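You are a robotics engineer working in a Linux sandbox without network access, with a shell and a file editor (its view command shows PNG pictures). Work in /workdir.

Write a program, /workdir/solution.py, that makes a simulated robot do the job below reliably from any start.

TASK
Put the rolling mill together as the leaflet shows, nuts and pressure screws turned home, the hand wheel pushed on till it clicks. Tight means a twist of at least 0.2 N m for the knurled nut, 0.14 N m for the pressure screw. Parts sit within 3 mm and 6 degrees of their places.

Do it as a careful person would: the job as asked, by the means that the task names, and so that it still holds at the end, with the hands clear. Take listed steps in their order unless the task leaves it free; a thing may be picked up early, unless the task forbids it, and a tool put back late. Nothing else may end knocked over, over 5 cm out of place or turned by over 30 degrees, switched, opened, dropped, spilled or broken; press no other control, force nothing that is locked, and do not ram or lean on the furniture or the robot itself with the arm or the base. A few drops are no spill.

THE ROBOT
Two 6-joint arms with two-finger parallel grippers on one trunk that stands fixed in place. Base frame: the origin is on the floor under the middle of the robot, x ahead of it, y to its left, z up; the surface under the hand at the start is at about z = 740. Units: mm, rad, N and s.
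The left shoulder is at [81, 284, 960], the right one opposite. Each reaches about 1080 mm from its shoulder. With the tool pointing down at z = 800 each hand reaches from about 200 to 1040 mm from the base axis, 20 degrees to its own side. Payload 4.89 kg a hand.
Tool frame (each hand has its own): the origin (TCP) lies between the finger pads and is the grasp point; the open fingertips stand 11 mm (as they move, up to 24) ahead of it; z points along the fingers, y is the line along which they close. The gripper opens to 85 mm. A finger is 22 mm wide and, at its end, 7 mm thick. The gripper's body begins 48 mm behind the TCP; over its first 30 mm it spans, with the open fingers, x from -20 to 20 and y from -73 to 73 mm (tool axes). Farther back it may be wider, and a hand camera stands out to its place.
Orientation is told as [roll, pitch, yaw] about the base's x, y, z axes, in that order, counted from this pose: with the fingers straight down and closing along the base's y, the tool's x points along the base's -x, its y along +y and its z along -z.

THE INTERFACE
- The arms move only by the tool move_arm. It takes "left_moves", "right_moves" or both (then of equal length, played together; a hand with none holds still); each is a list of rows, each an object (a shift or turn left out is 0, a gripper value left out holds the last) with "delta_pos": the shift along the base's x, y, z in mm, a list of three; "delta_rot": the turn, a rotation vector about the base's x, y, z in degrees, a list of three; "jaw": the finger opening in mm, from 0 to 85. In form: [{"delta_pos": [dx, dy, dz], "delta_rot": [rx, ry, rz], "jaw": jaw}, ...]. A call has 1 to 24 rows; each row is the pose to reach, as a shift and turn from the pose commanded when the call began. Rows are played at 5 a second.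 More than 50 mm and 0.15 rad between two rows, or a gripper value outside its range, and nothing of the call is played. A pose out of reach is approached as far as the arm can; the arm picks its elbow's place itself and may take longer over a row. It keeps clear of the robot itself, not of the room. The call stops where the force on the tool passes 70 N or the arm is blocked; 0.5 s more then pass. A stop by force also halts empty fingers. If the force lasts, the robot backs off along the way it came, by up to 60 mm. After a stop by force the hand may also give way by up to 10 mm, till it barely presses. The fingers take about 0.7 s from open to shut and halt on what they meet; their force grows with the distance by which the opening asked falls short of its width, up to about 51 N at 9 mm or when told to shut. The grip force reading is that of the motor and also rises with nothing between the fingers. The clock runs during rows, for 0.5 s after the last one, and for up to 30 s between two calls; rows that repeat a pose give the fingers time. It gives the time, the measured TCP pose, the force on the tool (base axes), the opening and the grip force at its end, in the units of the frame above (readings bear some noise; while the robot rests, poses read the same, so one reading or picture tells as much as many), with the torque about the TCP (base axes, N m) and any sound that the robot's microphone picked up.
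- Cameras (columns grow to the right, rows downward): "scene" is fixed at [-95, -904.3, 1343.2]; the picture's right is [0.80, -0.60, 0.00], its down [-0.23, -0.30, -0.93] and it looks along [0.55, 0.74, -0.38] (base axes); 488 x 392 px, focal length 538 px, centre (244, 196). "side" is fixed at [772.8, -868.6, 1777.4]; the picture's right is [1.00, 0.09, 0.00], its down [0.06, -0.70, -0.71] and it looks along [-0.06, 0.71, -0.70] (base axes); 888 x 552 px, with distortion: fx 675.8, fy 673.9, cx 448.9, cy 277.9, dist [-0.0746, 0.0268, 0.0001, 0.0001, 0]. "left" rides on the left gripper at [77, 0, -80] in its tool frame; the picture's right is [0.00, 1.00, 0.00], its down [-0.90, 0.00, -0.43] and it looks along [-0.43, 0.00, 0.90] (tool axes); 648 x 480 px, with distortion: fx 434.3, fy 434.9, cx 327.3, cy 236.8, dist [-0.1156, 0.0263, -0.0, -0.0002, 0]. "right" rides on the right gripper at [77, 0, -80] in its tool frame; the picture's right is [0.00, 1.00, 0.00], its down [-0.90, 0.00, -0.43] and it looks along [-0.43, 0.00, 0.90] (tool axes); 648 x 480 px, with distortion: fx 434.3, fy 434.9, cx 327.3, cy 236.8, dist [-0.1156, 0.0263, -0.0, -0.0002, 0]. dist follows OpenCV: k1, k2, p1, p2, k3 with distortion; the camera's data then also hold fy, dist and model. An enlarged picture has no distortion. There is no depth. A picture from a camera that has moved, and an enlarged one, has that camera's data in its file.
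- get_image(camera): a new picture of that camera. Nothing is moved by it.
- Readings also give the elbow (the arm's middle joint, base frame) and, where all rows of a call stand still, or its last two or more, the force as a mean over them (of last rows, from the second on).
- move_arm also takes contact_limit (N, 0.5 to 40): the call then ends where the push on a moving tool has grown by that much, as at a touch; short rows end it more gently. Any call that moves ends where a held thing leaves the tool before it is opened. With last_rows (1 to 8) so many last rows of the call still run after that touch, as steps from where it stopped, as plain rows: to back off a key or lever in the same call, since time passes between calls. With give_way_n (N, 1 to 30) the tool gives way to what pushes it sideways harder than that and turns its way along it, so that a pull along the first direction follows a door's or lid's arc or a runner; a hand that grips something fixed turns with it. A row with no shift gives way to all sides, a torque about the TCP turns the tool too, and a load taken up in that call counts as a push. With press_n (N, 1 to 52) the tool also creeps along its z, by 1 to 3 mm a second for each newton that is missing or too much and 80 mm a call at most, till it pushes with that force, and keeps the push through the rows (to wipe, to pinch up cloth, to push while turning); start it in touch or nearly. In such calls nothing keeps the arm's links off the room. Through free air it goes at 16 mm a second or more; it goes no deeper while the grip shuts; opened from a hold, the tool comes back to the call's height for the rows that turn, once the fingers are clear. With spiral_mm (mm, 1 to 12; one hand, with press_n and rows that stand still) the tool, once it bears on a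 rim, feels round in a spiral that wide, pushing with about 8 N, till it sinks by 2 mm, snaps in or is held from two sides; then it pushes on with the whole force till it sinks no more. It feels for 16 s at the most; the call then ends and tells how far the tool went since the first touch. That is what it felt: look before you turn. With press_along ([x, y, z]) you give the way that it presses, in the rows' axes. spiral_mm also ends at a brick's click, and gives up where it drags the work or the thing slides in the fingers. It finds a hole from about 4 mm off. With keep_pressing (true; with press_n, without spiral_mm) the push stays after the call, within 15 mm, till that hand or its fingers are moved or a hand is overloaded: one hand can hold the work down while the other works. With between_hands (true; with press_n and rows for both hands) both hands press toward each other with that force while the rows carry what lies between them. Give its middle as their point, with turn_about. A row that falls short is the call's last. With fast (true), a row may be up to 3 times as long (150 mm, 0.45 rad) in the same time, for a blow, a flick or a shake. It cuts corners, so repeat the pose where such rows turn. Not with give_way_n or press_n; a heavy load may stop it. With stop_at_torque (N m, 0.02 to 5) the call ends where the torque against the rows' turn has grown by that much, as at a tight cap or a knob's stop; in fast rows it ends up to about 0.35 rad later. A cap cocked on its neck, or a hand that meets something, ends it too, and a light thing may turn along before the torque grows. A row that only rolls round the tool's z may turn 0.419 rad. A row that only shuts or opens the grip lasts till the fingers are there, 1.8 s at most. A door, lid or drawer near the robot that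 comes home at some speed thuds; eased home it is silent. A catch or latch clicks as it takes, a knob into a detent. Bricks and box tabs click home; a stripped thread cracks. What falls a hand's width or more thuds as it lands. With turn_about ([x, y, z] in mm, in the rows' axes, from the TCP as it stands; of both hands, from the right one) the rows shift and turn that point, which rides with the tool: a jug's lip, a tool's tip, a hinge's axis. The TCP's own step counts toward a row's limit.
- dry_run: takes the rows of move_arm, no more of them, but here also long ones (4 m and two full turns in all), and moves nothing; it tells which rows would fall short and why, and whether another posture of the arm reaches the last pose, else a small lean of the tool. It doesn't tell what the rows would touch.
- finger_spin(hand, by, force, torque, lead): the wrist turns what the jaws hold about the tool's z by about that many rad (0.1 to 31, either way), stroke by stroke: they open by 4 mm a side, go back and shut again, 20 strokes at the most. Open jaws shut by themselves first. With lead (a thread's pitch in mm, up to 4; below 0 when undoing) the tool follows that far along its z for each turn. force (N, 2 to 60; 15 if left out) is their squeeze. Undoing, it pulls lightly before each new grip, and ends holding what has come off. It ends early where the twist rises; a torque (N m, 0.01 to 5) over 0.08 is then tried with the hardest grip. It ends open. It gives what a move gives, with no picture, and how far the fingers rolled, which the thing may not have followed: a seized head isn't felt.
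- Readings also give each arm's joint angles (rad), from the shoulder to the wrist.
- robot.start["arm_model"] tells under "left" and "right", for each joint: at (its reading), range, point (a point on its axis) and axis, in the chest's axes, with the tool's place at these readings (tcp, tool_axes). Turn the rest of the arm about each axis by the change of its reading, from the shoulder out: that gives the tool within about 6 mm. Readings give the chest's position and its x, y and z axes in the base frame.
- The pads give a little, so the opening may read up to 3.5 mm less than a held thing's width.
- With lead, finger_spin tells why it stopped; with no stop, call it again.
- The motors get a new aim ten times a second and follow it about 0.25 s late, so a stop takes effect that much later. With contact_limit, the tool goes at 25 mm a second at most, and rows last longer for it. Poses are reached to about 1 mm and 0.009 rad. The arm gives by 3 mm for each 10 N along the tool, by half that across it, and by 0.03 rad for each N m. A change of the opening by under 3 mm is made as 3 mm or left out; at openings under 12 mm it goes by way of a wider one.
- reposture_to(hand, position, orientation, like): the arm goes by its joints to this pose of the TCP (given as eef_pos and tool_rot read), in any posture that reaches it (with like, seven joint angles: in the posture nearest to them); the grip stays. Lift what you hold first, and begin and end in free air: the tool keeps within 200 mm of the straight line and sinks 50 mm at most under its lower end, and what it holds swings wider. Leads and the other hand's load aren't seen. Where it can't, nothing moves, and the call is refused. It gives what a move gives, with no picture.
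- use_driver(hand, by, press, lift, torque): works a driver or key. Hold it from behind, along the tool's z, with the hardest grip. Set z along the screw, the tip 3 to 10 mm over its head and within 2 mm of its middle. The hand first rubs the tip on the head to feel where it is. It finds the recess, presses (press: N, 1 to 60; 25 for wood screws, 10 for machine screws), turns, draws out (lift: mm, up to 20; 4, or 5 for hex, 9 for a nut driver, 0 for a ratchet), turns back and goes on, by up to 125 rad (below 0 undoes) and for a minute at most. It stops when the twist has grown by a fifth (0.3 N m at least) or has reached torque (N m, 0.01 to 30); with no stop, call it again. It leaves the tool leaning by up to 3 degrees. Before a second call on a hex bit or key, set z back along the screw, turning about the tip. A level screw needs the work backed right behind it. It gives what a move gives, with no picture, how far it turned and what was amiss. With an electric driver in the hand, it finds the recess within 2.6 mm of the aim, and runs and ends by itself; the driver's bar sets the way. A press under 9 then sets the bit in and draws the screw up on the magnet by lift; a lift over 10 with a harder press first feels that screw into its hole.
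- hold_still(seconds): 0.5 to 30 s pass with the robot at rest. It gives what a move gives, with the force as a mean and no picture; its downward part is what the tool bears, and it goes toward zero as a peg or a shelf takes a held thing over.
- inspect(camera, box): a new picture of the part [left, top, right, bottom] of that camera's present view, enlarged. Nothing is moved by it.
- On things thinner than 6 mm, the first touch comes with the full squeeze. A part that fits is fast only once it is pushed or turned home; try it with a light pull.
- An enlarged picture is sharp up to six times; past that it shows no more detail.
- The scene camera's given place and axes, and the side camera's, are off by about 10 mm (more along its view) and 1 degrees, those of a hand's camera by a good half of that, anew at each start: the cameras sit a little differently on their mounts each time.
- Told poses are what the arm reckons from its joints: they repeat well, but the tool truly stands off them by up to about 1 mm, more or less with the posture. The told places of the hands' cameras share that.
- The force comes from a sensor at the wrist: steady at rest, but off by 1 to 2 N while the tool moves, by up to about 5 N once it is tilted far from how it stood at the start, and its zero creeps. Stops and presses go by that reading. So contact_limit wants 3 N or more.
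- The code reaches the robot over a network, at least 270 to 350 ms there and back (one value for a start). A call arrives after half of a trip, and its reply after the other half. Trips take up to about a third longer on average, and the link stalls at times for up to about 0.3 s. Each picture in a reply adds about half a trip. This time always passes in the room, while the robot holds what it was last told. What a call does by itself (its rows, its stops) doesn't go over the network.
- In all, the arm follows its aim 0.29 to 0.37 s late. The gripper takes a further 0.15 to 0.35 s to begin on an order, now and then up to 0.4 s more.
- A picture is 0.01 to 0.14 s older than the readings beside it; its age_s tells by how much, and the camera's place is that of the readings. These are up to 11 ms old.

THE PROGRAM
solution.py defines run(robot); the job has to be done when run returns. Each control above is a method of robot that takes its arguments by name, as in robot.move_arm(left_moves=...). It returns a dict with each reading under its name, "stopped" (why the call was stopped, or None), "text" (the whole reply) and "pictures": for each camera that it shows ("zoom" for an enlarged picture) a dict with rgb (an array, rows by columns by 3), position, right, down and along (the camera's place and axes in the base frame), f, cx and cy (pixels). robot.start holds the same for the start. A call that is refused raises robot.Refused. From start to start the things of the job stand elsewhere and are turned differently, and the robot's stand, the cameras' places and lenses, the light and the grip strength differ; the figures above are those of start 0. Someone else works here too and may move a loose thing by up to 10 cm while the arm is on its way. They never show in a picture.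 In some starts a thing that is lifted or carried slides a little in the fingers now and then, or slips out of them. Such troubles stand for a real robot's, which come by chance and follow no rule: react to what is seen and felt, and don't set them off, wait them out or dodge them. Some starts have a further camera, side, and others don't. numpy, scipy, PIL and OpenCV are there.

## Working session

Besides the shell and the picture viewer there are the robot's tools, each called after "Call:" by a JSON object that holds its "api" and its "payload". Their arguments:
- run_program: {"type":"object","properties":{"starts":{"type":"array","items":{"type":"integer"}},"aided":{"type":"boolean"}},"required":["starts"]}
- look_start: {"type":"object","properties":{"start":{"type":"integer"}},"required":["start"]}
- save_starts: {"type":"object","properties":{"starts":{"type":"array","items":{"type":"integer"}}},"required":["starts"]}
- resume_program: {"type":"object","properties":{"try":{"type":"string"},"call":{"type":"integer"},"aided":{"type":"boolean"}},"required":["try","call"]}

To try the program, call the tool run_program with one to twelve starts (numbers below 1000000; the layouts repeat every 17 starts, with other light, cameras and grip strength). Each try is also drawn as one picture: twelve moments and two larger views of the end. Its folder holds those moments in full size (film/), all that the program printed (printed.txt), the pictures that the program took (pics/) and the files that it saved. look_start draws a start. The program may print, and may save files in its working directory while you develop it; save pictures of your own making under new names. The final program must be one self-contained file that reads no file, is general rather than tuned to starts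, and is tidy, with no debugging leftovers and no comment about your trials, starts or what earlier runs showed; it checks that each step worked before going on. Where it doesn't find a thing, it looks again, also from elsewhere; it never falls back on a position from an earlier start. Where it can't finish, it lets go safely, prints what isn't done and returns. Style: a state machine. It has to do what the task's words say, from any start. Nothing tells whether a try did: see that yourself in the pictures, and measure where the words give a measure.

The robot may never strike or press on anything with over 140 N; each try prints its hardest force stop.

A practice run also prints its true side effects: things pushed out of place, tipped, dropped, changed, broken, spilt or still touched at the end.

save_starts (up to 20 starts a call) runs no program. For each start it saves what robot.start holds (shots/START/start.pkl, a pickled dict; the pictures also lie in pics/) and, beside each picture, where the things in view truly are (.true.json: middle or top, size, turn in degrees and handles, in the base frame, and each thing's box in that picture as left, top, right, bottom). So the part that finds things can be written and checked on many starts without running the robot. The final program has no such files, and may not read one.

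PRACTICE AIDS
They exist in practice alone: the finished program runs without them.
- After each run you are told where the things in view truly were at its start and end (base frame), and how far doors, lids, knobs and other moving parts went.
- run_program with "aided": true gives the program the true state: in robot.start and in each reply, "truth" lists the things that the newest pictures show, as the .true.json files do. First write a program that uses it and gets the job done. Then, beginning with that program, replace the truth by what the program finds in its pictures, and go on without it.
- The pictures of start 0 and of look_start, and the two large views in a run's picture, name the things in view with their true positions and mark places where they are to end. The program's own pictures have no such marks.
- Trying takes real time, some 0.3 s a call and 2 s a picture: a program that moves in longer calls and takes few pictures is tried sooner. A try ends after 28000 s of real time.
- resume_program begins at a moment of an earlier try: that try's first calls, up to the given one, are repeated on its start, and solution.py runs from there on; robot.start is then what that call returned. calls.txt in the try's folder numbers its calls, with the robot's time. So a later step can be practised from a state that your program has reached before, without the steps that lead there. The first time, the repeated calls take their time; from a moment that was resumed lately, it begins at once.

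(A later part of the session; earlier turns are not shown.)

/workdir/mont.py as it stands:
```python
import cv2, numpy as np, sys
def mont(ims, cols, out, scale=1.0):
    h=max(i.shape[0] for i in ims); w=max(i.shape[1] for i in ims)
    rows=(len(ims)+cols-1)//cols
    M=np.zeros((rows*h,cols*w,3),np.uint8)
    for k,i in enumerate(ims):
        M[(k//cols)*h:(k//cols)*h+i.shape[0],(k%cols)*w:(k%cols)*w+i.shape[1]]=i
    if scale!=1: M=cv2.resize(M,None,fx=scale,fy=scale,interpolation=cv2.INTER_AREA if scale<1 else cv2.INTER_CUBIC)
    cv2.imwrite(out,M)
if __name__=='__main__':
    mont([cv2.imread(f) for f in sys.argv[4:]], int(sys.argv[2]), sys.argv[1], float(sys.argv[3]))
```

```bash
cd /workdir && cat src/e_bench.py src/f_search.py
```

```text
# ---------------------------------------------------------------- the bench and the ways across it


@dataclass(eq=False)
class Thing:
    kind: Kind
    place: np.ndarray
    loose: bool = True
    score: float = 1.0

    @property
    def centre(self):
        return apply(self.place, self.kind.shape.centre)

    def overlaps(self, other):
        inside = apply(inverse(other.place) @ self.place, self.kind.shape.core)
        return (other.kind.shape.distance(inside) < 0).mean() > 0.15


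Load = namedtuple("Load", "shape place")


class Bench:
    """What is known to stand on and round the bench, and how much room that leaves the arms."""

    TRAVEL_HEIGHT = 140.0

    def __init__(self, frame_place, hands):
        self.frame = Thing(FRAME, frame_place, loose=False)
        self.things = [self.frame]
        self.hands = hands
        self.random = np.random.default_rng(0)

    @property
    def level(self):
        return self.frame.place[2, 3]

    @contextlib.contextmanager
    def supposing(self, things):
        actual, self.things = self.things, things
        try:
            yield
        finally:
            self.things = actual

    def solids(self, but=()):
        return [(thing.kind.shape, thing.place) for thing in self.things if thing not in but]

    def room_round(self, shape, place, but=()):
        """The gap between a shape and everything but the table top."""
        others = [*self.solids(but), (ROOM, self.frame.place), (STAND, np.eye(4))]
        return min(shape.gap(place, *other) for other in others)

    def height(self, shape, place):
        return apply(place, shape.corners)[:, 2].min() - self.level

    def arm_room(self, hand, angles):
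        centres, radii = hand.balls(angles)
        room = min(shape.nearest(apply(inverse(place), centres), radii)
                   for shape, place in [*self.solids(), (ROOM, self.frame.place), (TABLE, self.frame.place)])
        return min(room, STAND.nearest(centres[24:], radii[24:]))

    def room_from_other_arm(self, hand, angles):
        ends = []
        for arm in self.hands:
            tool = arm.chain(angles if arm is hand else arm.angles)[0]
            centres, radii = arm.balls(angles if arm is hand else arm.angles)
            ends.append((np.vstack([centres, apply(tool, [(0, 0, -90), (0, 0, 0)])]), np.r_[radii, 100, 100]))
        (one, one_radii), (other, other_radii) = ends
        return (np.linalg.norm(one[:, None] - other, axis=2) - one_radii[:, None] - other_radii).min()

    def room(self, hand, angles, opening, load=None):
        """The least gap round an arm, its gripper and what that holds."""
        tool = hand.chain(angles)[0]
        bodies = [(hand_shape(round(opening)), tool)] + ([(load.shape, tool @ load.place)] if load else [])
        return min(self.arm_room(hand, angles), self.room_from_other_arm(hand, angles),
                   *(min(self.room_round(*body), self.height(*body)) for body in bodies))

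    def aloft(self, hand, tool, height, load):
        """Joint angles that lift the tool till it and its load are at a height, drawn in as far as that needs."""
        lowest = min(self.height(hand_shape(30), tool), self.height(load.shape, tool @ load.place) if load else np.inf)
        inward = unit((hand.base - tool[:3, 3]) * (1, 1, 0))
        for pull in range(0, 200, 10):
            angles = hand.joints(shifted(tool, max(height - lowest, 0) * Z + pull * inward))
            if angles is not None:
                return angles
        return None

    def route(self, hand, target, opening, load=None):
        """Poses that lead the tool to a target, clear of everything, or None."""
        start, end = hand.angles, hand.joints(target)
        if end is None:
            return None
        ends = [(tool[:3, 3], self.room(hand, angles, opening, load))
                for tool, angles in ((hand.tool, start), (target, end))]

        def clear(stops):
            for angles in self.sweep(hand, stops, 2.0)[:-1]:
                tool = hand.chain(angles)[0]
                need = min(18, *(0.7 * room - 1 + 0.1 * np.linalg.norm(tool[:3, 3] - point) for point, room in ends))
                if self.room(hand, angles, opening, load) < need:
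                    return False
            return True

        for stops in self.detours(hand, target, start, end, load):
            if all(angles is not None for angles in stops) and clear(stops):
                return [hand.chain(angles)[0] for angles in self.sweep(hand, stops, 1.0 if load else 1.25)]
        return None

    def detours(self, hand, target, start, end, load):
        """Lists of postures to pass through, the plainest first."""
        if np.linalg.norm(difference(hand.tool, target)[:2]) < 50:
            yield [start, end]
        for height in self.TRAVEL_HEIGHT + np.array([0, 50, 90, 140]):
            yield [start, self.aloft(hand, hand.tool, height, load), self.aloft(hand, target, height, load), end]
        for attempt in range(120):
            height = self.TRAVEL_HEIGHT + self.random.uniform(0, 150)
            up, down = self.aloft(hand, hand.tool, height, load), self.aloft(hand, target, height, load)
            if up is None or down is None:
                continue
            spread = np.array([0.3, 0.2, 0.2, 0.3, 0.3, 0.0]) * (0.5 + attempt / 60)
            turn = self.random.normal(size=6) * spread
            vias = [np.clip(up + (down - up) * share + turn, *hand.limits.T) for share in (0.3, 0.7)]
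            vias[0][5], vias[1][5] = up[5], down[5]
            if all(hand.chain(via)[0][2, 3] > self.level + self.TRAVEL_HEIGHT + 25 for via in vias):
                yield [start, up, *vias, down, end]

    @staticmethod
    def sweep(hand, stops, pace):
        """Postures along straight lines in joint space, so far apart that one row of a move reaches the next."""
        postures = []
        for start, end in zip(stops, stops[1:]):
            shares = np.linspace(0, 1, 9)
            tools = [hand.chain(start + share * (end - start))[0] for share in shares]
            steps = np.array([difference(*pair) for pair in zip(tools, tools[1:])])
            lengths = np.maximum(np.linalg.norm(steps[:, :3], axis=1) / 34, np.linalg.norm(steps[:, 3:], axis=1) / 5.8)
            lengths = np.r_[0, np.cumsum(lengths)] / pace
            if lengths[-1] > 0.01:
                marks = np.linspace(0, lengths[-1], int(lengths[-1]) + 2)[1:]
                postures += [start + share * (end - start) for share in np.interp(marks, lengths, shares)]
        return postures or [stops[-1]]

    def viewpoints(self, hand, point, distance, elevation, bearing_angle, but=()):
        """Poses of the tool from which its camera sees a point, those nearest to a wished direction first."""
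        blockers = [*self.solids(but), (LEAFLET, self.frame.place)]
        changes = sorted(itertools.product(range(-48, 49, 8), range(-180, 180, 15), (0, 0.25, -0.2)),
                         key=lambda change: abs(change[0]) + 0.5 * abs(change[1]) + 80 * abs(change[2]))
        for rise, swing, stretch in changes:
            if not 30 <= elevation + rise <= 90:
                continue
            camera = (pose(*point, yaw=bearing_angle + swing) @ pose(pitch=90 + elevation + rise)
                      @ pose(z=-distance * (1 + stretch), yaw=90))
            tool = camera @ inverse(hand.told_mount)
            angles = hand.joints(tool)
            if angles is None or self.height(hand_shape(85), tool) < 45:
                continue
            if min(self.arm_room(hand, angles), self.room_round(hand_shape(85), tool)) < 18:
                continue
            if not any(shape.hides(apply(inverse(place), [point]), apply(inverse(place), camera[:3, 3]))[0]
                       for shape, place in blockers):
                yield tool


# ---------------------------------------------------------------- finding things


def with_contents(holder):
    """A holder and what comes in it, as one shape."""
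    prisms = [prism.placed(place) for kind, place in holder.contents for prism in kind.shape.prisms]
    return Shape([*holder.shape.prisms, *prisms], spacing=2.5)


LOOKS = {kind: with_contents(kind) if kind.contents else kind.shape for kind in [FRAME, *HOLDERS, *PARTS]}


def best_shift(picture, shape, place, shifts, painted=None, blockers=None):
    """Of many shifts of a shape, the one with most of its edges (and its colour) in the picture: score and place."""
    into = inverse(picture.camera)
    if blockers is None:
        index, normals = picture.facing_edges(shape, into @ place)
    else:
        index, _, normals = picture.outline(shape, into @ place, blockers)
    if len(index) < 12:
        return 0.0, place
    count = 90
    chosen = np.linspace(0, len(index) - 1, count).astype(int)
    bins = np.round(np.arctan2(*normals[chosen].T[::-1]) / np.pi * DIRECTIONS).astype(int) % DIRECTIONS
    points = apply(into @ place, np.vstack([shape.points[index[chosen]], shape.core[:30]])).astype(np.float32)
    x, y = picture.bent(*(points.T[:, None] + (into[:3, :3] @ shifts.T).astype(np.float32)[:, :, None]))
    rows, columns = picture.rgb.shape[:2]
    inside = (x > 0) & (x < columns - 1) & (y > 0) & (y < rows - 1)
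    at = ((y + 0.5).astype(np.int32) * columns + (x + 0.5).astype(np.int32)) * inside
    scores = (picture.edge_maps.take(at[:, :count] + bins * rows * columns) * inside[:, :count]).mean(1)
    if painted is not None:
        scores *= (painted.take(at[:, count:]) * inside[:, count:]).mean(1)
    best = np.argmax(scores)
    return scores[best], shifted(place, shifts[best])


def grid(first, second, reach, stride):
    """Shifts within a disc in the plane of two directions."""
    steps = np.arange(-(reach // stride), reach // stride + 1) * stride
    return np.array([a * first + b * second for a in steps for b in steps if np.hypot(a, b) <= reach])


def lying_poses(kind, rest):
    """A kind on one of its resting faces, turned in all ways that look different."""
    if kind.spin is not None and abs(rest[2, :3] @ kind.spin) > 0.99:
        return [rest]
    span = 360 / sum((rest @ twin @ inverse(rest))[2, 2] > 0.9999 for twin in kind.twins)
    count = int(span / min(12.0, 280 / LOOKS[kind].radius)) + 1
    return [pose(yaw=yaw) @ rest for yaw in np.linspace(0, span, count, endpoint=False)]


def guesses(picture, kind, rest, region, level):
    """The likeliest places of a thing that lies on the table with its middle in a region of the picture."""
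    shape = LOOKS[kind]
    rows, columns = np.nonzero(grown(region, 2))
    stride = max(2, int(np.sqrt(len(rows) / 500)) + 1)
    keep = (rows % stride == 0) & (columns % stride == 0)
    if not keep.any():
        return []
    spots = picture.on_level(np.c_[columns[keep], rows[keep]], level + apply(rest, shape.centre)[2])
    middle = np.median(spots, 0)
    places = [shifted(turned, middle - apply(turned, shape.centre)) for turned in lying_poses(kind, rest)]
    if min(picture.silhouette(shape, place).sum() for place in places[::len(places) // 3 + 1]) > 2.5 * region.sum():
        return []
    painted = cv2.GaussianBlur(np.isin(picture.paints, kind.colours).astype(np.float32), (0, 0), 1.5)
    found = [best_shift(picture, shape, place, spots - middle, painted) for place in places]
    return sorted(found, key=lambda pair: -pair[0])[:3]


LYING = (5, 5, 0.6, 0.3, 0.3, 8)
UNSURE = (8, 8, 8, 1, 1, 5)


def settle(picture, shape, place, spread=LYING, reaches=(4, 3, 2, 1.2, 0.7), blockers=(), axes=np.eye(4)):
    """Fit the place of a thing to a picture. Returns it and the share of its edges that show there."""
    pivot = axes.copy()
    pivot[:3, 3] = apply(place, shape.centre)
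    camera, local = inverse(picture.camera) @ pivot, inverse(pivot) @ place
    x, support, _ = fit_edges([(picture, shape, blockers)], lambda x: [camera @ twist(x) @ local], spread, reaches)
    return pivot @ twist(x) @ local, support[0]


SURE = 0.5


class Sighting:
    """Judges guesses at what a picture shows, given the things that are already accounted for."""

    def __init__(self, picture, level, things=(), backdrop=None):
        self.picture, self.level = picture, level
        self.backdrop = masked(picture, picture.blockers, 3) | (False if backdrop is None else backdrop)
        self.masks = {}
        for thing in things:
            self.account_for(thing)

    def account_for(self, thing):
        self.masks[thing] = self.picture.silhouette(thing.kind.shape, thing.place, 4)

    def explained(self, but=None):
        return np.any([self.backdrop, *(mask for thing, mask in self.masks.items() if thing is not but)], 0)

    def blockers(self, but=None):
        return [(thing.kind.shape, thing.place) for thing, mask in self.masks.items() if thing is not but and mask.any()]

    def colour_match(self, kind, place, but=None):
        """The share of a thing that should show at a place, and the share of that which has its colour."""
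        points = apply(inverse(self.picture.camera) @ place, LOOKS[kind].core)
        shown = self.picture.shows(points, self.blockers(but))
        if not shown.any():
            return 0.0, 0.0
        x, y = np.round(self.picture.pixels(points[shown])).astype(int).T
        return shown.mean(), np.isin(self.picture.paints[y, x], kind.colours).mean()

    def judge(self, kind, place, spread=LYING, but=None):
        """The thing fitted near a place, with a score from 0 to 1 for how well it explains the picture there."""
        place, support = settle(self.picture, LOOKS[kind], place, spread, blockers=self.blockers(but))
        shown, match = self.colour_match(kind, place, but)
        covered = self.picture.silhouette(LOOKS[kind], place)
        ring = grown(covered, 6) & ~grown(covered, 3)
        spill = (np.isin(self.picture.paints, kind.colours) & ~self.explained(but))[ring].sum() / max(ring.sum(), 1)
        return Thing(kind, place, score=support * min(1.0, 1.1 * match) * (1 - 0.8 * spill) * min(1.0, 0.35 + shown))

    def identify(self, kinds, patch, upright=False, spread=LYING):
        """The thing that best explains a patch of the picture, or None."""
        rough = []
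        for kind in kinds:
            painted = patch & np.isin(self.picture.paints, kind.colours)
            rests = kind.rests if kind.stand is None else [kind.stand, *kind.rests]
            for rest in rests[:1] if upright else rests:
                if painted.sum() > 0.15 * patch.sum():
                    found = guesses(self.picture, kind, rest, painted, self.level)
                    rough += [(score, kind, place) for score, place in found]
        rough.sort(key=lambda entry: -entry[0])
        things = [self.judge(kind, place, spread) for score, kind, place in rough[:8] if score > 0.6 * rough[0][0]]
        return max(things, key=lambda thing: thing.score, default=None)

    def discover(self, kinds, upright):
        """Things of these kinds among what is not accounted for, and the spots that stay unexplained."""
        eye = self.picture.camera[:3, 3]
        least = 200 * (self.picture.focal[0] / max(eye[2] - self.level, 150)) ** 2 * 0.6
        queue = patches((self.picture.paints != GREEN) & ~self.explained(), least)
        found, spots = [], []
        while queue:
            patch = queue.pop(0)
            thing = self.identify(kinds, patch, upright)
            if thing is None or thing.score < SURE or any(thing.overlaps(other) for other in self.masks):
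                spots.append(self.picture.on_level(np.argwhere(patch).mean(0)[::-1], self.level + 10)[0])
                continue
            new = [Thing(kind, thing.place @ place, score=thing.score) for kind, place in thing.kind.contents]
            thing.loose = not new
            for one in [thing, *new]:
                self.account_for(one)
                found.append(one)
            queue += [rest for rest in patches(patch & ~self.explained(), least) if rest.sum() < 0.9 * patch.sum()]
        return found, spots


def patches(mask, least):
    """The connected parts of a mask that have at least so many pixels, the largest first."""
    count, labels, stats, _ = cv2.connectedComponentsWithStats(grown(grown(mask, -2), 2).astype(np.uint8))
    order = 1 + np.argsort(-stats[1:count, cv2.CC_STAT_AREA])
    return [labels == label for label in order if stats[label, cv2.CC_STAT_AREA] >= least]


def masked(picture, solids, margin):
    mask = np.zeros(picture.rgb.shape[:2], bool)
    for shape, place in solids:
        mask |= picture.silhouette(shape, place)
    return grown(mask, margin)


def blue_patch(pictures, level):
    """The middle of the largest blue patch in any of the pictures, or None."""
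    found = [(patch.sum(), picture.on_level(np.argwhere(patch).mean(0)[::-1], level + 50)[0] - 50 * Z)
             for picture in pictures for patch in patches(picture.paints == BLUE, 2500)]
    return max(found, key=lambda pair: pair[0])[1] if found else None


def find_frame(picture, spot):
    """The mill's frame near a spot on the table, in a picture of a camera that is not calibrated yet."""
    found = [best_shift(picture, FRAME.shape, shifted(turned, spot), grid(X, Y, 54, 3))
             for turned in lying_poses(FRAME, pose())]
    found.sort(key=lambda pair: -pair[0])
    sighting = Sighting(picture, spot[2])
    return max((sighting.judge(FRAME, place, UNSURE) for _, place in found[:6]), key=lambda thing: thing.score)


def calibrate(hand, views, place):
    """Find how a hand's camera sits, from (picture, opening) views of the frame and of its own fingers.

    Returns the mount, the frame's place, and the least shares of frame and finger edges that fit.
    """
    pictures = [picture for picture, _ in views]
    sightings = []
    for picture in pictures:
        near = best_shift(picture, FRAME.shape, place, grid(X, Y, 26, 2), blockers=())[1]
        sightings.append(inverse(picture.camera) @ settle(picture, FRAME.shape, near, UNSURE, (6, 5, 4, 3, 2, 1))[0])

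    def standing(x):
        return moved(place, np.r_[x[:3], 0, 0, x[3]])

    def disagreement(x):
        gaps = [difference(picture.camera @ twist(x[4:]) @ seen, standing(x)) * (1, 1, 0.5, 4, 4, 4)
                for picture, seen in zip(pictures, sightings)]
        return np.concatenate([*gaps, x / (50, 50, 10, 20, 8, 8, 8, 1, 1, 1)])

    x = least_squares(disagreement, np.zeros(10), loss="soft_l1").x
    place, rough = standing(x), hand.mount @ twist(x[4:])

    def mounted(x):
        lens = np.array([[1 + x[6], 0, x[7], 0], [0, 1 + x[6], x[8], 0], [0, 0, 1, 0], [0, 0, 0, 1]])
        return rough @ twist(x[:6]) @ lens

    pads = [np.diag([1, side, 1, 1.0]) @ pose(0, opening / 2, fingertip(opening))
            for _, opening in views for side in (1, -1)]
    sights = []
    for picture in pictures:
        picture.mount = rough
        bare = copy.copy(picture)
        bare.blockers = []
        sights = [*sights, (bare, PAD, ()), (bare, PAD, ())]
    sights += [(picture, FRAME.shape, ()) for picture in pictures]

    def places(x):
        back, errors = inverse(mounted(x[4:13])), x[13:].reshape(-1, 6)
        return [back @ pad for pad in pads] + [back @ inverse(picture.tool @ twist(error)) @ standing(x)
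                                               for picture, error in zip(pictures, errors)]

    spread = [2, 2, 2, 0.5, 2, 2, 3, 0.4, 0.4, 0.4, 0.01, 0.004, 0.004] + [0.4, 0.4, 0.4, 0.05, 0.05, 0.05] * len(views)
    x, support, _ = fit_edges(sights, places, spread, (2.5, 2, 1.5, 1, 0.7, 0.5, 0.4))
    return mounted(x[4:13]), standing(x), np.median(support[len(pads):]), np.median(support[:len(pads)])
```

```bash
cd /workdir && cat src/g_plan.py src/z_job.py t7.py t6.py dev.py
```

```text
# ---------------------------------------------------------------- planning

# `pick` is the tool's pose for taking the thing; `goal` is a place on the table, or None for the seat in the mill.
Plan = namedtuple("Plan", "hand thing grip pick goal")
# The tool's pose with the part in its seat, the part's turn and lean there, and how far before that it is let go.
Seating = namedtuple("Seating", "cost tool turn drop")
Pick = namedtuple("Pick", "cost tool")

STAND_OFF = 60.0


def spread_for(width):
    """The opening with which the fingers come down round a part."""
    return min(85, round(width + 14))


def effort(tool, angles):
    """How unhandy a posture is: a tilted tool, a stretched arm, a wrist near the end of its turn."""
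    return (angle_between(tool[:3, 2], -Z) / 12 + 6 * max(0.0, 0.6 - angles[2]) + 0.2 * abs(angles[5])
            + 2 * max(0.0, abs(angles[5]) - 2.5))


@functools.cache
def clears_own_part(kind, grip):
    return hand_shape(round(grip.width + 6)).gap(grip.tool, kind.shape, np.eye(4)) > 1.5


@functools.cache
def usable_rests(kind, grip):
    """The resting faces on which a part can be taken or put down with a grip, on a bare table."""
    hand = hand_shape(round(grip.width))
    return {index for index, rest in enumerate(kind.rests) for tool in (rest @ twin @ grip.tool for twin in kind.twins)
            if tool[2, 2] < -0.45 and apply(tool, hand.corners)[:, 2].min() > 2} if clears_own_part(kind, grip) else set()


class Planner:
    """Chooses the arm and the grip for a step, with a stop on the table where no single grip will do."""

    def __init__(self, bench, step):
        self.bench, self.step = bench, step
        self.way = bench.frame.place[:3, :3] @ step.way
        self.seatings = {}

    def handiest(self, hand, options, extra_cost):
        """The cheapest of (tool, payload) options, where extra_cost(tool) gives a further cost and result, or None."""
        reachable = [(effort(tool, angles), tool, payload) for tool, payload in options
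                     if tool[2, 2] < -0.3 and (angles := hand.joints(tool)) is not None]
        best = None
        for cost, tool, payload in sorted(reachable, key=lambda option: option[0]):
            if best is not None and cost >= best[0] - 0.2:
                break
            found = extra_cost(tool)
            if found is not None and (best is None or cost + found[0] < best[0]):
                best = cost + found[0], tool, payload, found[1]
        return best

    def room(self, hand, tools, opening, margin, but=()):
        """The least gap round the gripper over some poses; None if that is too small or the arm can't take them."""
        least = FAR
        for tool in tools:
            angles = hand.joints(tool)
            if angles is None or self.bench.arm_room(hand, angles) < 3 * margin:
                return None
            least = min(least, self.bench.room_round(hand_shape(round(opening)), tool, but))
            if least < margin:
                return None
        return least

    def pick(self, hand, thing, grip, margin=3.0, twins=None):
        """The best pose of the tool for a grip on a thing, or None."""
        def crowding(tool):
            if self.bench.height(hand_shape(round(grip.width)), tool) < 0.65 * margin:
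                return None
            ways = [tool, tool @ pose(z=-STAND_OFF), tool @ pose(z=-20), raised(tool, 40)]
            room = self.room(hand, ways, spread_for(grip.width), margin, [thing])
            return None if room is None else (0.3 * max(0.0, 8 - room), None)

        if not clears_own_part(thing.kind, grip):
            return None
        options = [(thing.place @ twin @ grip.tool, None) for twin in twins or thing.kind.twins]
        best = self.handiest(hand, options, crowding)
        return best and Pick(*best[:2])

    def seating(self, hand, held, width, margin=2.0):
        """The best way to bring a part, held at a place in the tool's frame, to its seat, or None."""
        step, seat = self.step, self.bench.frame.place @ self.step.seat

        def crowding(tool):
            backs = np.linspace(step.slack, step.entry + 10, int(step.entry / 20) + 2)
            room = self.room(hand, [shifted(tool, -back * self.way) for back in backs], width + 8, margin)
            if room is None:
                return None
            drop = step.slack
            while drop > 0 and self.room(hand, [shifted(tool, (1 - drop) * self.way)], width + 8, margin):
                drop -= 1
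            return 0.3 * max(0.0, 8 - room) + 0.1 * drop, drop

        side = inverse(seat)[:3, :3] @ unit(np.cross(Z, hand.base - seat[:3, 3]))
        for lean in (0, 1, 2, 3, 4) if step.thread else (0,):
            tipped = pose(z=step.rim) @ twist(np.r_[0, 0, 0, lean * side]) @ pose(z=-step.rim)
            options = [(seat @ tipped @ twin @ inverse(held), tipped @ twin) for twin in step.kind.twins]
            best = self.handiest(hand, options, crowding)
            if best:
                return Seating(best[0] + 3 * lean, *best[1:])
        return None

    def seating_for(self, hand, grip):
        if (hand, grip) not in self.seatings:
            fit = grip.firm and clears_own_part(self.step.kind, grip)
            self.seatings[hand, grip] = self.seating(hand, inverse(grip.tool), grip.width) if fit else None
        return self.seatings[hand, grip]

    def direct(self, things):
        """The cheapest plan that takes one of the things straight to its seat, or None."""
        best, least = None, np.inf
        for grip, hand, thing in itertools.product(self.step.kind.grips, self.bench.hands, things):
            if grip.cost >= least - 0.5:
                break
            seating = self.seating_for(hand, grip)
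            pick = seating and grip.cost + seating.cost < least - 0.3 and self.pick(hand, thing, grip)
            if pick and grip.cost + seating.cost + pick.cost < least:
                best, least = Plan(hand, thing, grip, pick.tool, None), grip.cost + seating.cost + pick.cost
        return best

    def regrips_needed(self):
        """For each resting face, how many stops on the table it takes till a grip can fit the part."""
        kind = self.step.kind
        needed = {}
        for grip in kind.grips:
            if not usable_rests(kind, grip) <= needed.keys() and any(self.seating_for(hand, grip) for hand in self.bench.hands):
                needed.update(dict.fromkeys(usable_rests(kind, grip), 0))
        for count in (1, 2, 3):
            known = set(needed)
            for grip in kind.grips:
                if usable_rests(kind, grip) & known:
                    needed.update(dict.fromkeys(usable_rests(kind, grip) - known, count))
        return needed

    def free_spots(self, hand, thing):
        """Bare spots on the table, the best for a hand to work at first."""
        radius = thing.kind.shape.radius + 22
        clearing = Shape([cylinder(radius, 1, 60, count=10)], spacing=10)
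        spots = apply(self.bench.frame.place, [(x, y, 0) for x in np.linspace(radius - 235, 160, 9)
                                               for y in range(-480, 421, 30)])
        shared = np.array([560, hand.sign * 90, self.bench.level])
        for spot in sorted(spots, key=lambda spot: np.linalg.norm(spot - shared)):
            place = pose(*spot)
            if (self.bench.room_round(clearing, place, [thing]) > 0
                    and FRAME.shape.gap(self.bench.frame.place, clearing, place) > 15):
                yield spot

    def set_down(self, hand, thing, grip, rest, final):
        """A place on the table, on a resting face, where a hand can leave a thing that it holds, or None."""
        others = [other for other in self.bench.things if other is not thing]
        for spot in itertools.islice(self.free_spots(hand, thing), 0, 30, 3):
            options = []
            for yaw in range(0, 360, 15):
                places = [pose(*spot, yaw=yaw) @ rest @ twin for twin in thing.kind.twins]
                place = min(places, key=lambda place: (place @ grip.tool)[2, 2])
                options.append((place @ grip.tool, place))

            def onward(tool):
                there = Thing(thing.kind, tool @ inverse(grip.tool))
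                with self.bench.supposing([*others, there]):
                    fine = self.pick(hand, there, grip, twins=[pose()]) and (not final or self.direct([there]))
                return (0, None) if fine else None

            best = self.handiest(hand, options, onward)
            if best:
                return best[2]
        return None

    def relay(self, things):
        """A plan that brings one of the things nearer to a pose from which it can be fitted, or None."""
        kind, needed = self.step.kind, self.regrips_needed()
        for count in sorted(set(needed.values())):
            for grip, hand, thing in itertools.product(kind.grips, self.bench.hands, things):
                rests = [index for index in usable_rests(kind, grip) if needed.get(index) == count]
                pick = rests and self.pick(hand, thing, grip)
                for index in rests if pick else ():
                    goal = self.set_down(hand, thing, grip, kind.rests[index], count == 0)
                    if goal is not None:
                        return Plan(hand, thing, grip, pick.tool, goal)
        return None

    def plan(self, things):
        return self.direct(things) or self.relay(things)


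def run(robot):
    hands = [Hand(robot, side) for side in ("left", "right")]
    left, right = hands
    spot = blue_patch([h.picture(robot.start["pictures"][h.side]) for h in hands], 740)
    print('rough', spot)
    bench = Bench(pose(*spot), hands)

    def travel(hand, target, jaw):
        path = bench.route(hand, target, max(jaw, hand.opening))
        if path is None:
            print('no route'); return False
        stop = hand.follow(path, jaw=jaw)
        if stop: print('STOP', stop)
        return True

    def park(hand):
        travel(hand, pose(400, hand.sign * 340, 1120, pitch=180), 85)

    def view(hand, point, distance, elevations, headings, jaw=85, but=()):
        for tool in bench.viewpoints(hand, point, distance, elevations, headings, but):
            if travel(hand, tool, jaw):
                return hand.look()
        print('no view', hand.side, point)

    park(left)
    picture = view(right, spot + 60 * Z, 450, (64, 55), (30, 0), but=[bench.frame])
    frame = find_frame(picture, 740)
    print('frame', frame.place[:3, 3], heading(frame.place), frame.score)
    bench.frame.place = pose(*frame.place[:2, 3], 740, yaw=heading(frame.place))
    for hand, other in ((right, left), (left, right)):
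        park(other)
        views = []
        for jaw, elevations, headings in ((85, (50, 58), (0, 15, -15)), (55, (62, 52), (65, 45, 30)), (28, (78, 68, 58), (0, 20, -20)), (45, (62, 52), (-65, -45, -30))):
            picture = view(hand, bench.frame.centre - 25 * Z, 330, elevations, headings, jaw, [bench.frame])
            views.append((picture, hand.opening))
        hand.mount, bench.frame.place, a, b = calibrate(hand, views, bench.frame.place)
        print(hand.side, 'frame', bench.frame.place[:3, 3], heading(bench.frame.place), a, b)
        print(inverse(hand.told_mount) @ hand.mount)
        for x, y in ((-120, -350), (130, -350), (130, -40), (-130, -40)) if hand is right else ((-130, 200), (130, 200), (130, 420), (-120, 420)):
            view(hand, apply(bench.frame.place, (x, y, 10)), 340, (68, 60, 52), (0, 25, -25, 50, -50, 75, -75))
from dev import *
import time
class R: pass
def world(s):
    r=R(); r.start=pickle.load(open(f'shots/{s}/start.pkl','rb'))
    H=[Hand(r,x) for x in ('left','right')]; F=trueframe(s); b=Bench(F,H)
    for t in truth(s):
        k,T=truepose(t)
        if 'roller' not in k.name: T[2,3]=740; b.things.append(Thing(k,T))
    for k,T in zip(HOLDERS,(pose(50,-284),pose(-123,-384),pose(104.5,240))):
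        b.things.append(Thing(k,F@T,False)); b.things+=[Thing(c,F@T@q) for c,q in k.contents]
    return b
def tilt(T): return round(angle_between(T[:3,2],-Z))
if __name__=='__main__':
  for s in map(int,sys.argv[1:]):
    b=world(s); out=[]; t00=time.time()
    for step in leaflet():
        for k in range(4):
            things=[t for t in b.things if t.loose and t.kind is step.kind]
            if not things: b.things.append(Thing(step.kind,b.frame.place@step.seat,False)); out.append('(none)'); break
            t0=time.time(); P_=Planner(b,step); pl=P_.plan(things); dt=time.time()-t0
            if pl is None: out.append(f'FAIL {step.kind.name} {[t.centre.round() for t in things]}'); things[0].place=b.frame.place@step.seat; things[0].loose=False; break
            txt=f'{step.kind.name[:4]}:{pl.hand.side[0]}{tilt(pl.pick)}'
            if pl.goal is not None: pl.thing.place=pl.goal; out.append(txt+f'>RELAY{pl.goal[:2,3].round()}({dt:.0f}s)'); continue
            se=P_.seating_for(pl.hand,pl.grip)
            out.append(txt+f'/{tilt(se.tool)}'+(f'd{se.drop:.0f}' if se.drop else '')+(f'({dt:.0f}s)' if dt>3 else ''))
            pl.thing.place=b.frame.place@step.seat; pl.thing.loose=False; break
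    print(s,' '.join(out),round(time.time()-t00),flush=True)
from dev import *
import time
o=[]
for run,s,ns in (('009',0,(7,8,9,10,15,16,17,18)),('010',5,(7,8,9,10,15,16,17,18)))[int(sys.argv[1]):][:1]:
  F=trueframe(s); T=[truepose(t) for t in truth(s)]
  for n in ns:
    p=PP(f'runs/{run}_start{s}/p{n:03d}.pkl'); t0=time.time()
    top=p.silhouette(GREEN_TOP,F)&~p.silhouette(Shape([ROOM.prisms[3]]),F,4)
    S=Sighting(p,740,[(FRAME.shape,F)],~top)
    im=p.rgb[...,::-1].copy()
    queue=patches((p.paints!=GREEN)&top&~S.taken,250)
    while queue:
        patch=queue.pop(0)
        th=S.identify(HOLDERS+[k for k in PARTS if k not in (LONG_ROLLER,SHORT_ROLLER,WHEEL,SCREW)],patch,True)
        y,x=np.argwhere(patch).mean(0).astype(int)
        cv2.drawContours(im,cv2.findContours(patch.astype(np.uint8),1,1)[0],-1,(0,255,255),1)
        if th is None: continue
        d=min([(np.linalg.norm(apply(P_,k.shape.centre)-th.centre),k.name) for k,P_ in T])
        print(n,th.kind.name,round(th.score,2),patch.sum(),'|',round(d[0],1),d[1])
        cv2.putText(im,f'{th.kind.name[:6]} {th.score:.2f}',(x-40,y-25),0,.6,(255,255,255),2)
        if th.score>.25:
            draw(p,[(LOOKS[th.kind],inverse(p.camera)@th.place)],im=im)
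            S.account_for(LOOKS[th.kind],th.place); queue+=patches(patch&~S.taken,250)
    print('time',time.time()-t0); o.append(im)
mont(o,3,'view/a.png',1)
import pickle,glob,os,sys
def load(*names):
    g={}
    for f in sorted(glob.glob('/workdir/src/*.py')):
        if not names or os.path.basename(f)[0] in names: exec(compile(open(f).read(),f,'exec'),g)
    return g
globals().update(load(*os.environ.get('MODS','')))
from mont import mont
def campose(p):
    T=np.eye(4); R=np.c_[p['right'],p['down'],p['along']]; u,_,v=np.linalg.svd(R); T[:3,:3]=u@v; T[:3,3]=p['position']; return T
def toolpose(st,h):
    return pose(*st[h+'_eef_pos'],*np.degrees(st[h+'_tool_rot']))@np.diag([-1.,1,-1,1])
def told_mount(start,h):
    s=pickle.load(open(f'/workdir/shots/{start}/start.pkl','rb')); return inverse(toolpose(s,h))@campose(s['pictures'][h])
def P(run,name,mounts=None,start=0):
    d=pickle.load(open(glob.glob(f'/workdir/runs/{run}*/{name}.pkl')[0],'rb')); st=d['state']
    h='left' if np.linalg.norm(d['position']-st['left_eef_pos'])<130 else 'right'
    m=told_mount(start,h)
    p=Picture(d,campose(d)@inverse(m),m if mounts is None else mounts[h]); p.hand=h; p.width=st[h+'_grip_width']; p.name=name
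    return p
def draw(pic,items,scale=1,im=None):
    if im is None: im=cv2.resize(pic.rgb[...,::-1],None,fx=scale,fy=scale,interpolation=cv2.INTER_CUBIC)
    for it in items:
        sh,seen=it[:2]
        i,px,n=pic.outline(sh,seen,it[2] if len(it)>2 else ())
        for q in px: cv2.circle(im,tuple(np.round(((q+.5)*scale-.5)*16).astype(int)),12,(255,0,255),-1,cv2.LINE_AA,4)
    return im
def fitdims(build,dims,free,pics,places,spread,reaches,blockers=lambda k:()):
    """joint fit of poses and dimensions"""
    dims=dict(dims); spread=np.r_[spread,[2.0]*len(free)]; n=len(spread)-len(free); x=np.zeros(n)
    for reach in reaches:
        sh=build(**dims); seen=places(x); nud=[places(x+.01*r) for r in np.eye(n)]
        dP=[]
        for f in free:
            e=build(**{**dims,f:dims[f]+.01}).edges[sh.index]; dP.append(e[:,0]+sh.share[:,None]*(e[:,1]-e[:,0]))
        A=[];g=[];w=[];W=[];sup=[]
        for k,p in enumerate(pics):
            i,px,nm=p.outline(sh,seen[k],blockers(k)); pts=sh.points[i]
            if len(i)<5: sup.append(0); continue
            sc=p.focal[0]/np.median(apply(seen[k],pts)[:,2]); wd=max(reach*sc,1.5)
            o,c=p.edge_offsets(px,nm,wd)
            J=[((p.pixels(apply(q[k],pts))-px)*nm).sum(1) for q in nud]+[((p.pixels(apply(seen[k],q[i]))-px)*nm).sum(1) for q in dP]
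            A.append(np.array(J).T*100*spread); g.append(o); w.append(c/(1+.5*wd)**2); W.append(np.full(len(i),wd)); sup.append(np.mean(c*(np.abs(o)<max(.5*sc,1.2))))
        A=np.vstack(A); g,w,W=map(np.concatenate,(g,w,W)); st=np.zeros(len(spread))
        for t in (1,.6,.4,.3):
            r=w/(1+((g-A@st)/(t*W))**2)**2; N=A.T@(A*r[:,None])+np.eye(len(st)); st=np.linalg.solve(N,A.T@(r*g)-np.r_[x,np.zeros(len(free))]/spread)
        st*=spread; x=x+st[:n]
        for f,d in zip(free,st[n:]): dims[f]+=d
    sd=np.sqrt(np.diag(np.linalg.inv(N)))*spread
    print('support',np.round(sup,2)); print(', '.join(f'{f}={dims[f]:.2f}({s:.2f})' for f,s in zip(free,sd[n:])))
    return x,dims
np.set_printoptions(precision=2,suppress=True,linewidth=200)

def PP(f):
    d=pickle.load(open(f,'rb')); d['rgb']=cv2.imdecode(d['rgb'],1)
    tool=camera_pose(d)@inverse(d['told']); p=Picture(d,tool,d['mount'],[(hand_shape(round(max(d['opening'],0)),False),tool)]); p.side=d['side']; p.opening=d['opening']
    return p
from tr import truth
KINDS={k.name:k for k in PARTS}
def truepose(t):
    k=KINDS[t['name']]; yaw=t['yaw']+(90 if 'roller' not in t['name'] else 0)
    if 'short' in t['name']: yaw=0
    return k,pose(*t['centre'],yaw=yaw)@pose(*-k.shape.centre)
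def trueframe(s):
    lr=[t for t in truth(s%17) if t['name']=='long roller'][0]['centre']; return pose(round((lr[0]-7)/50)*50,round((lr[1]+290)/50)*50,740)
```

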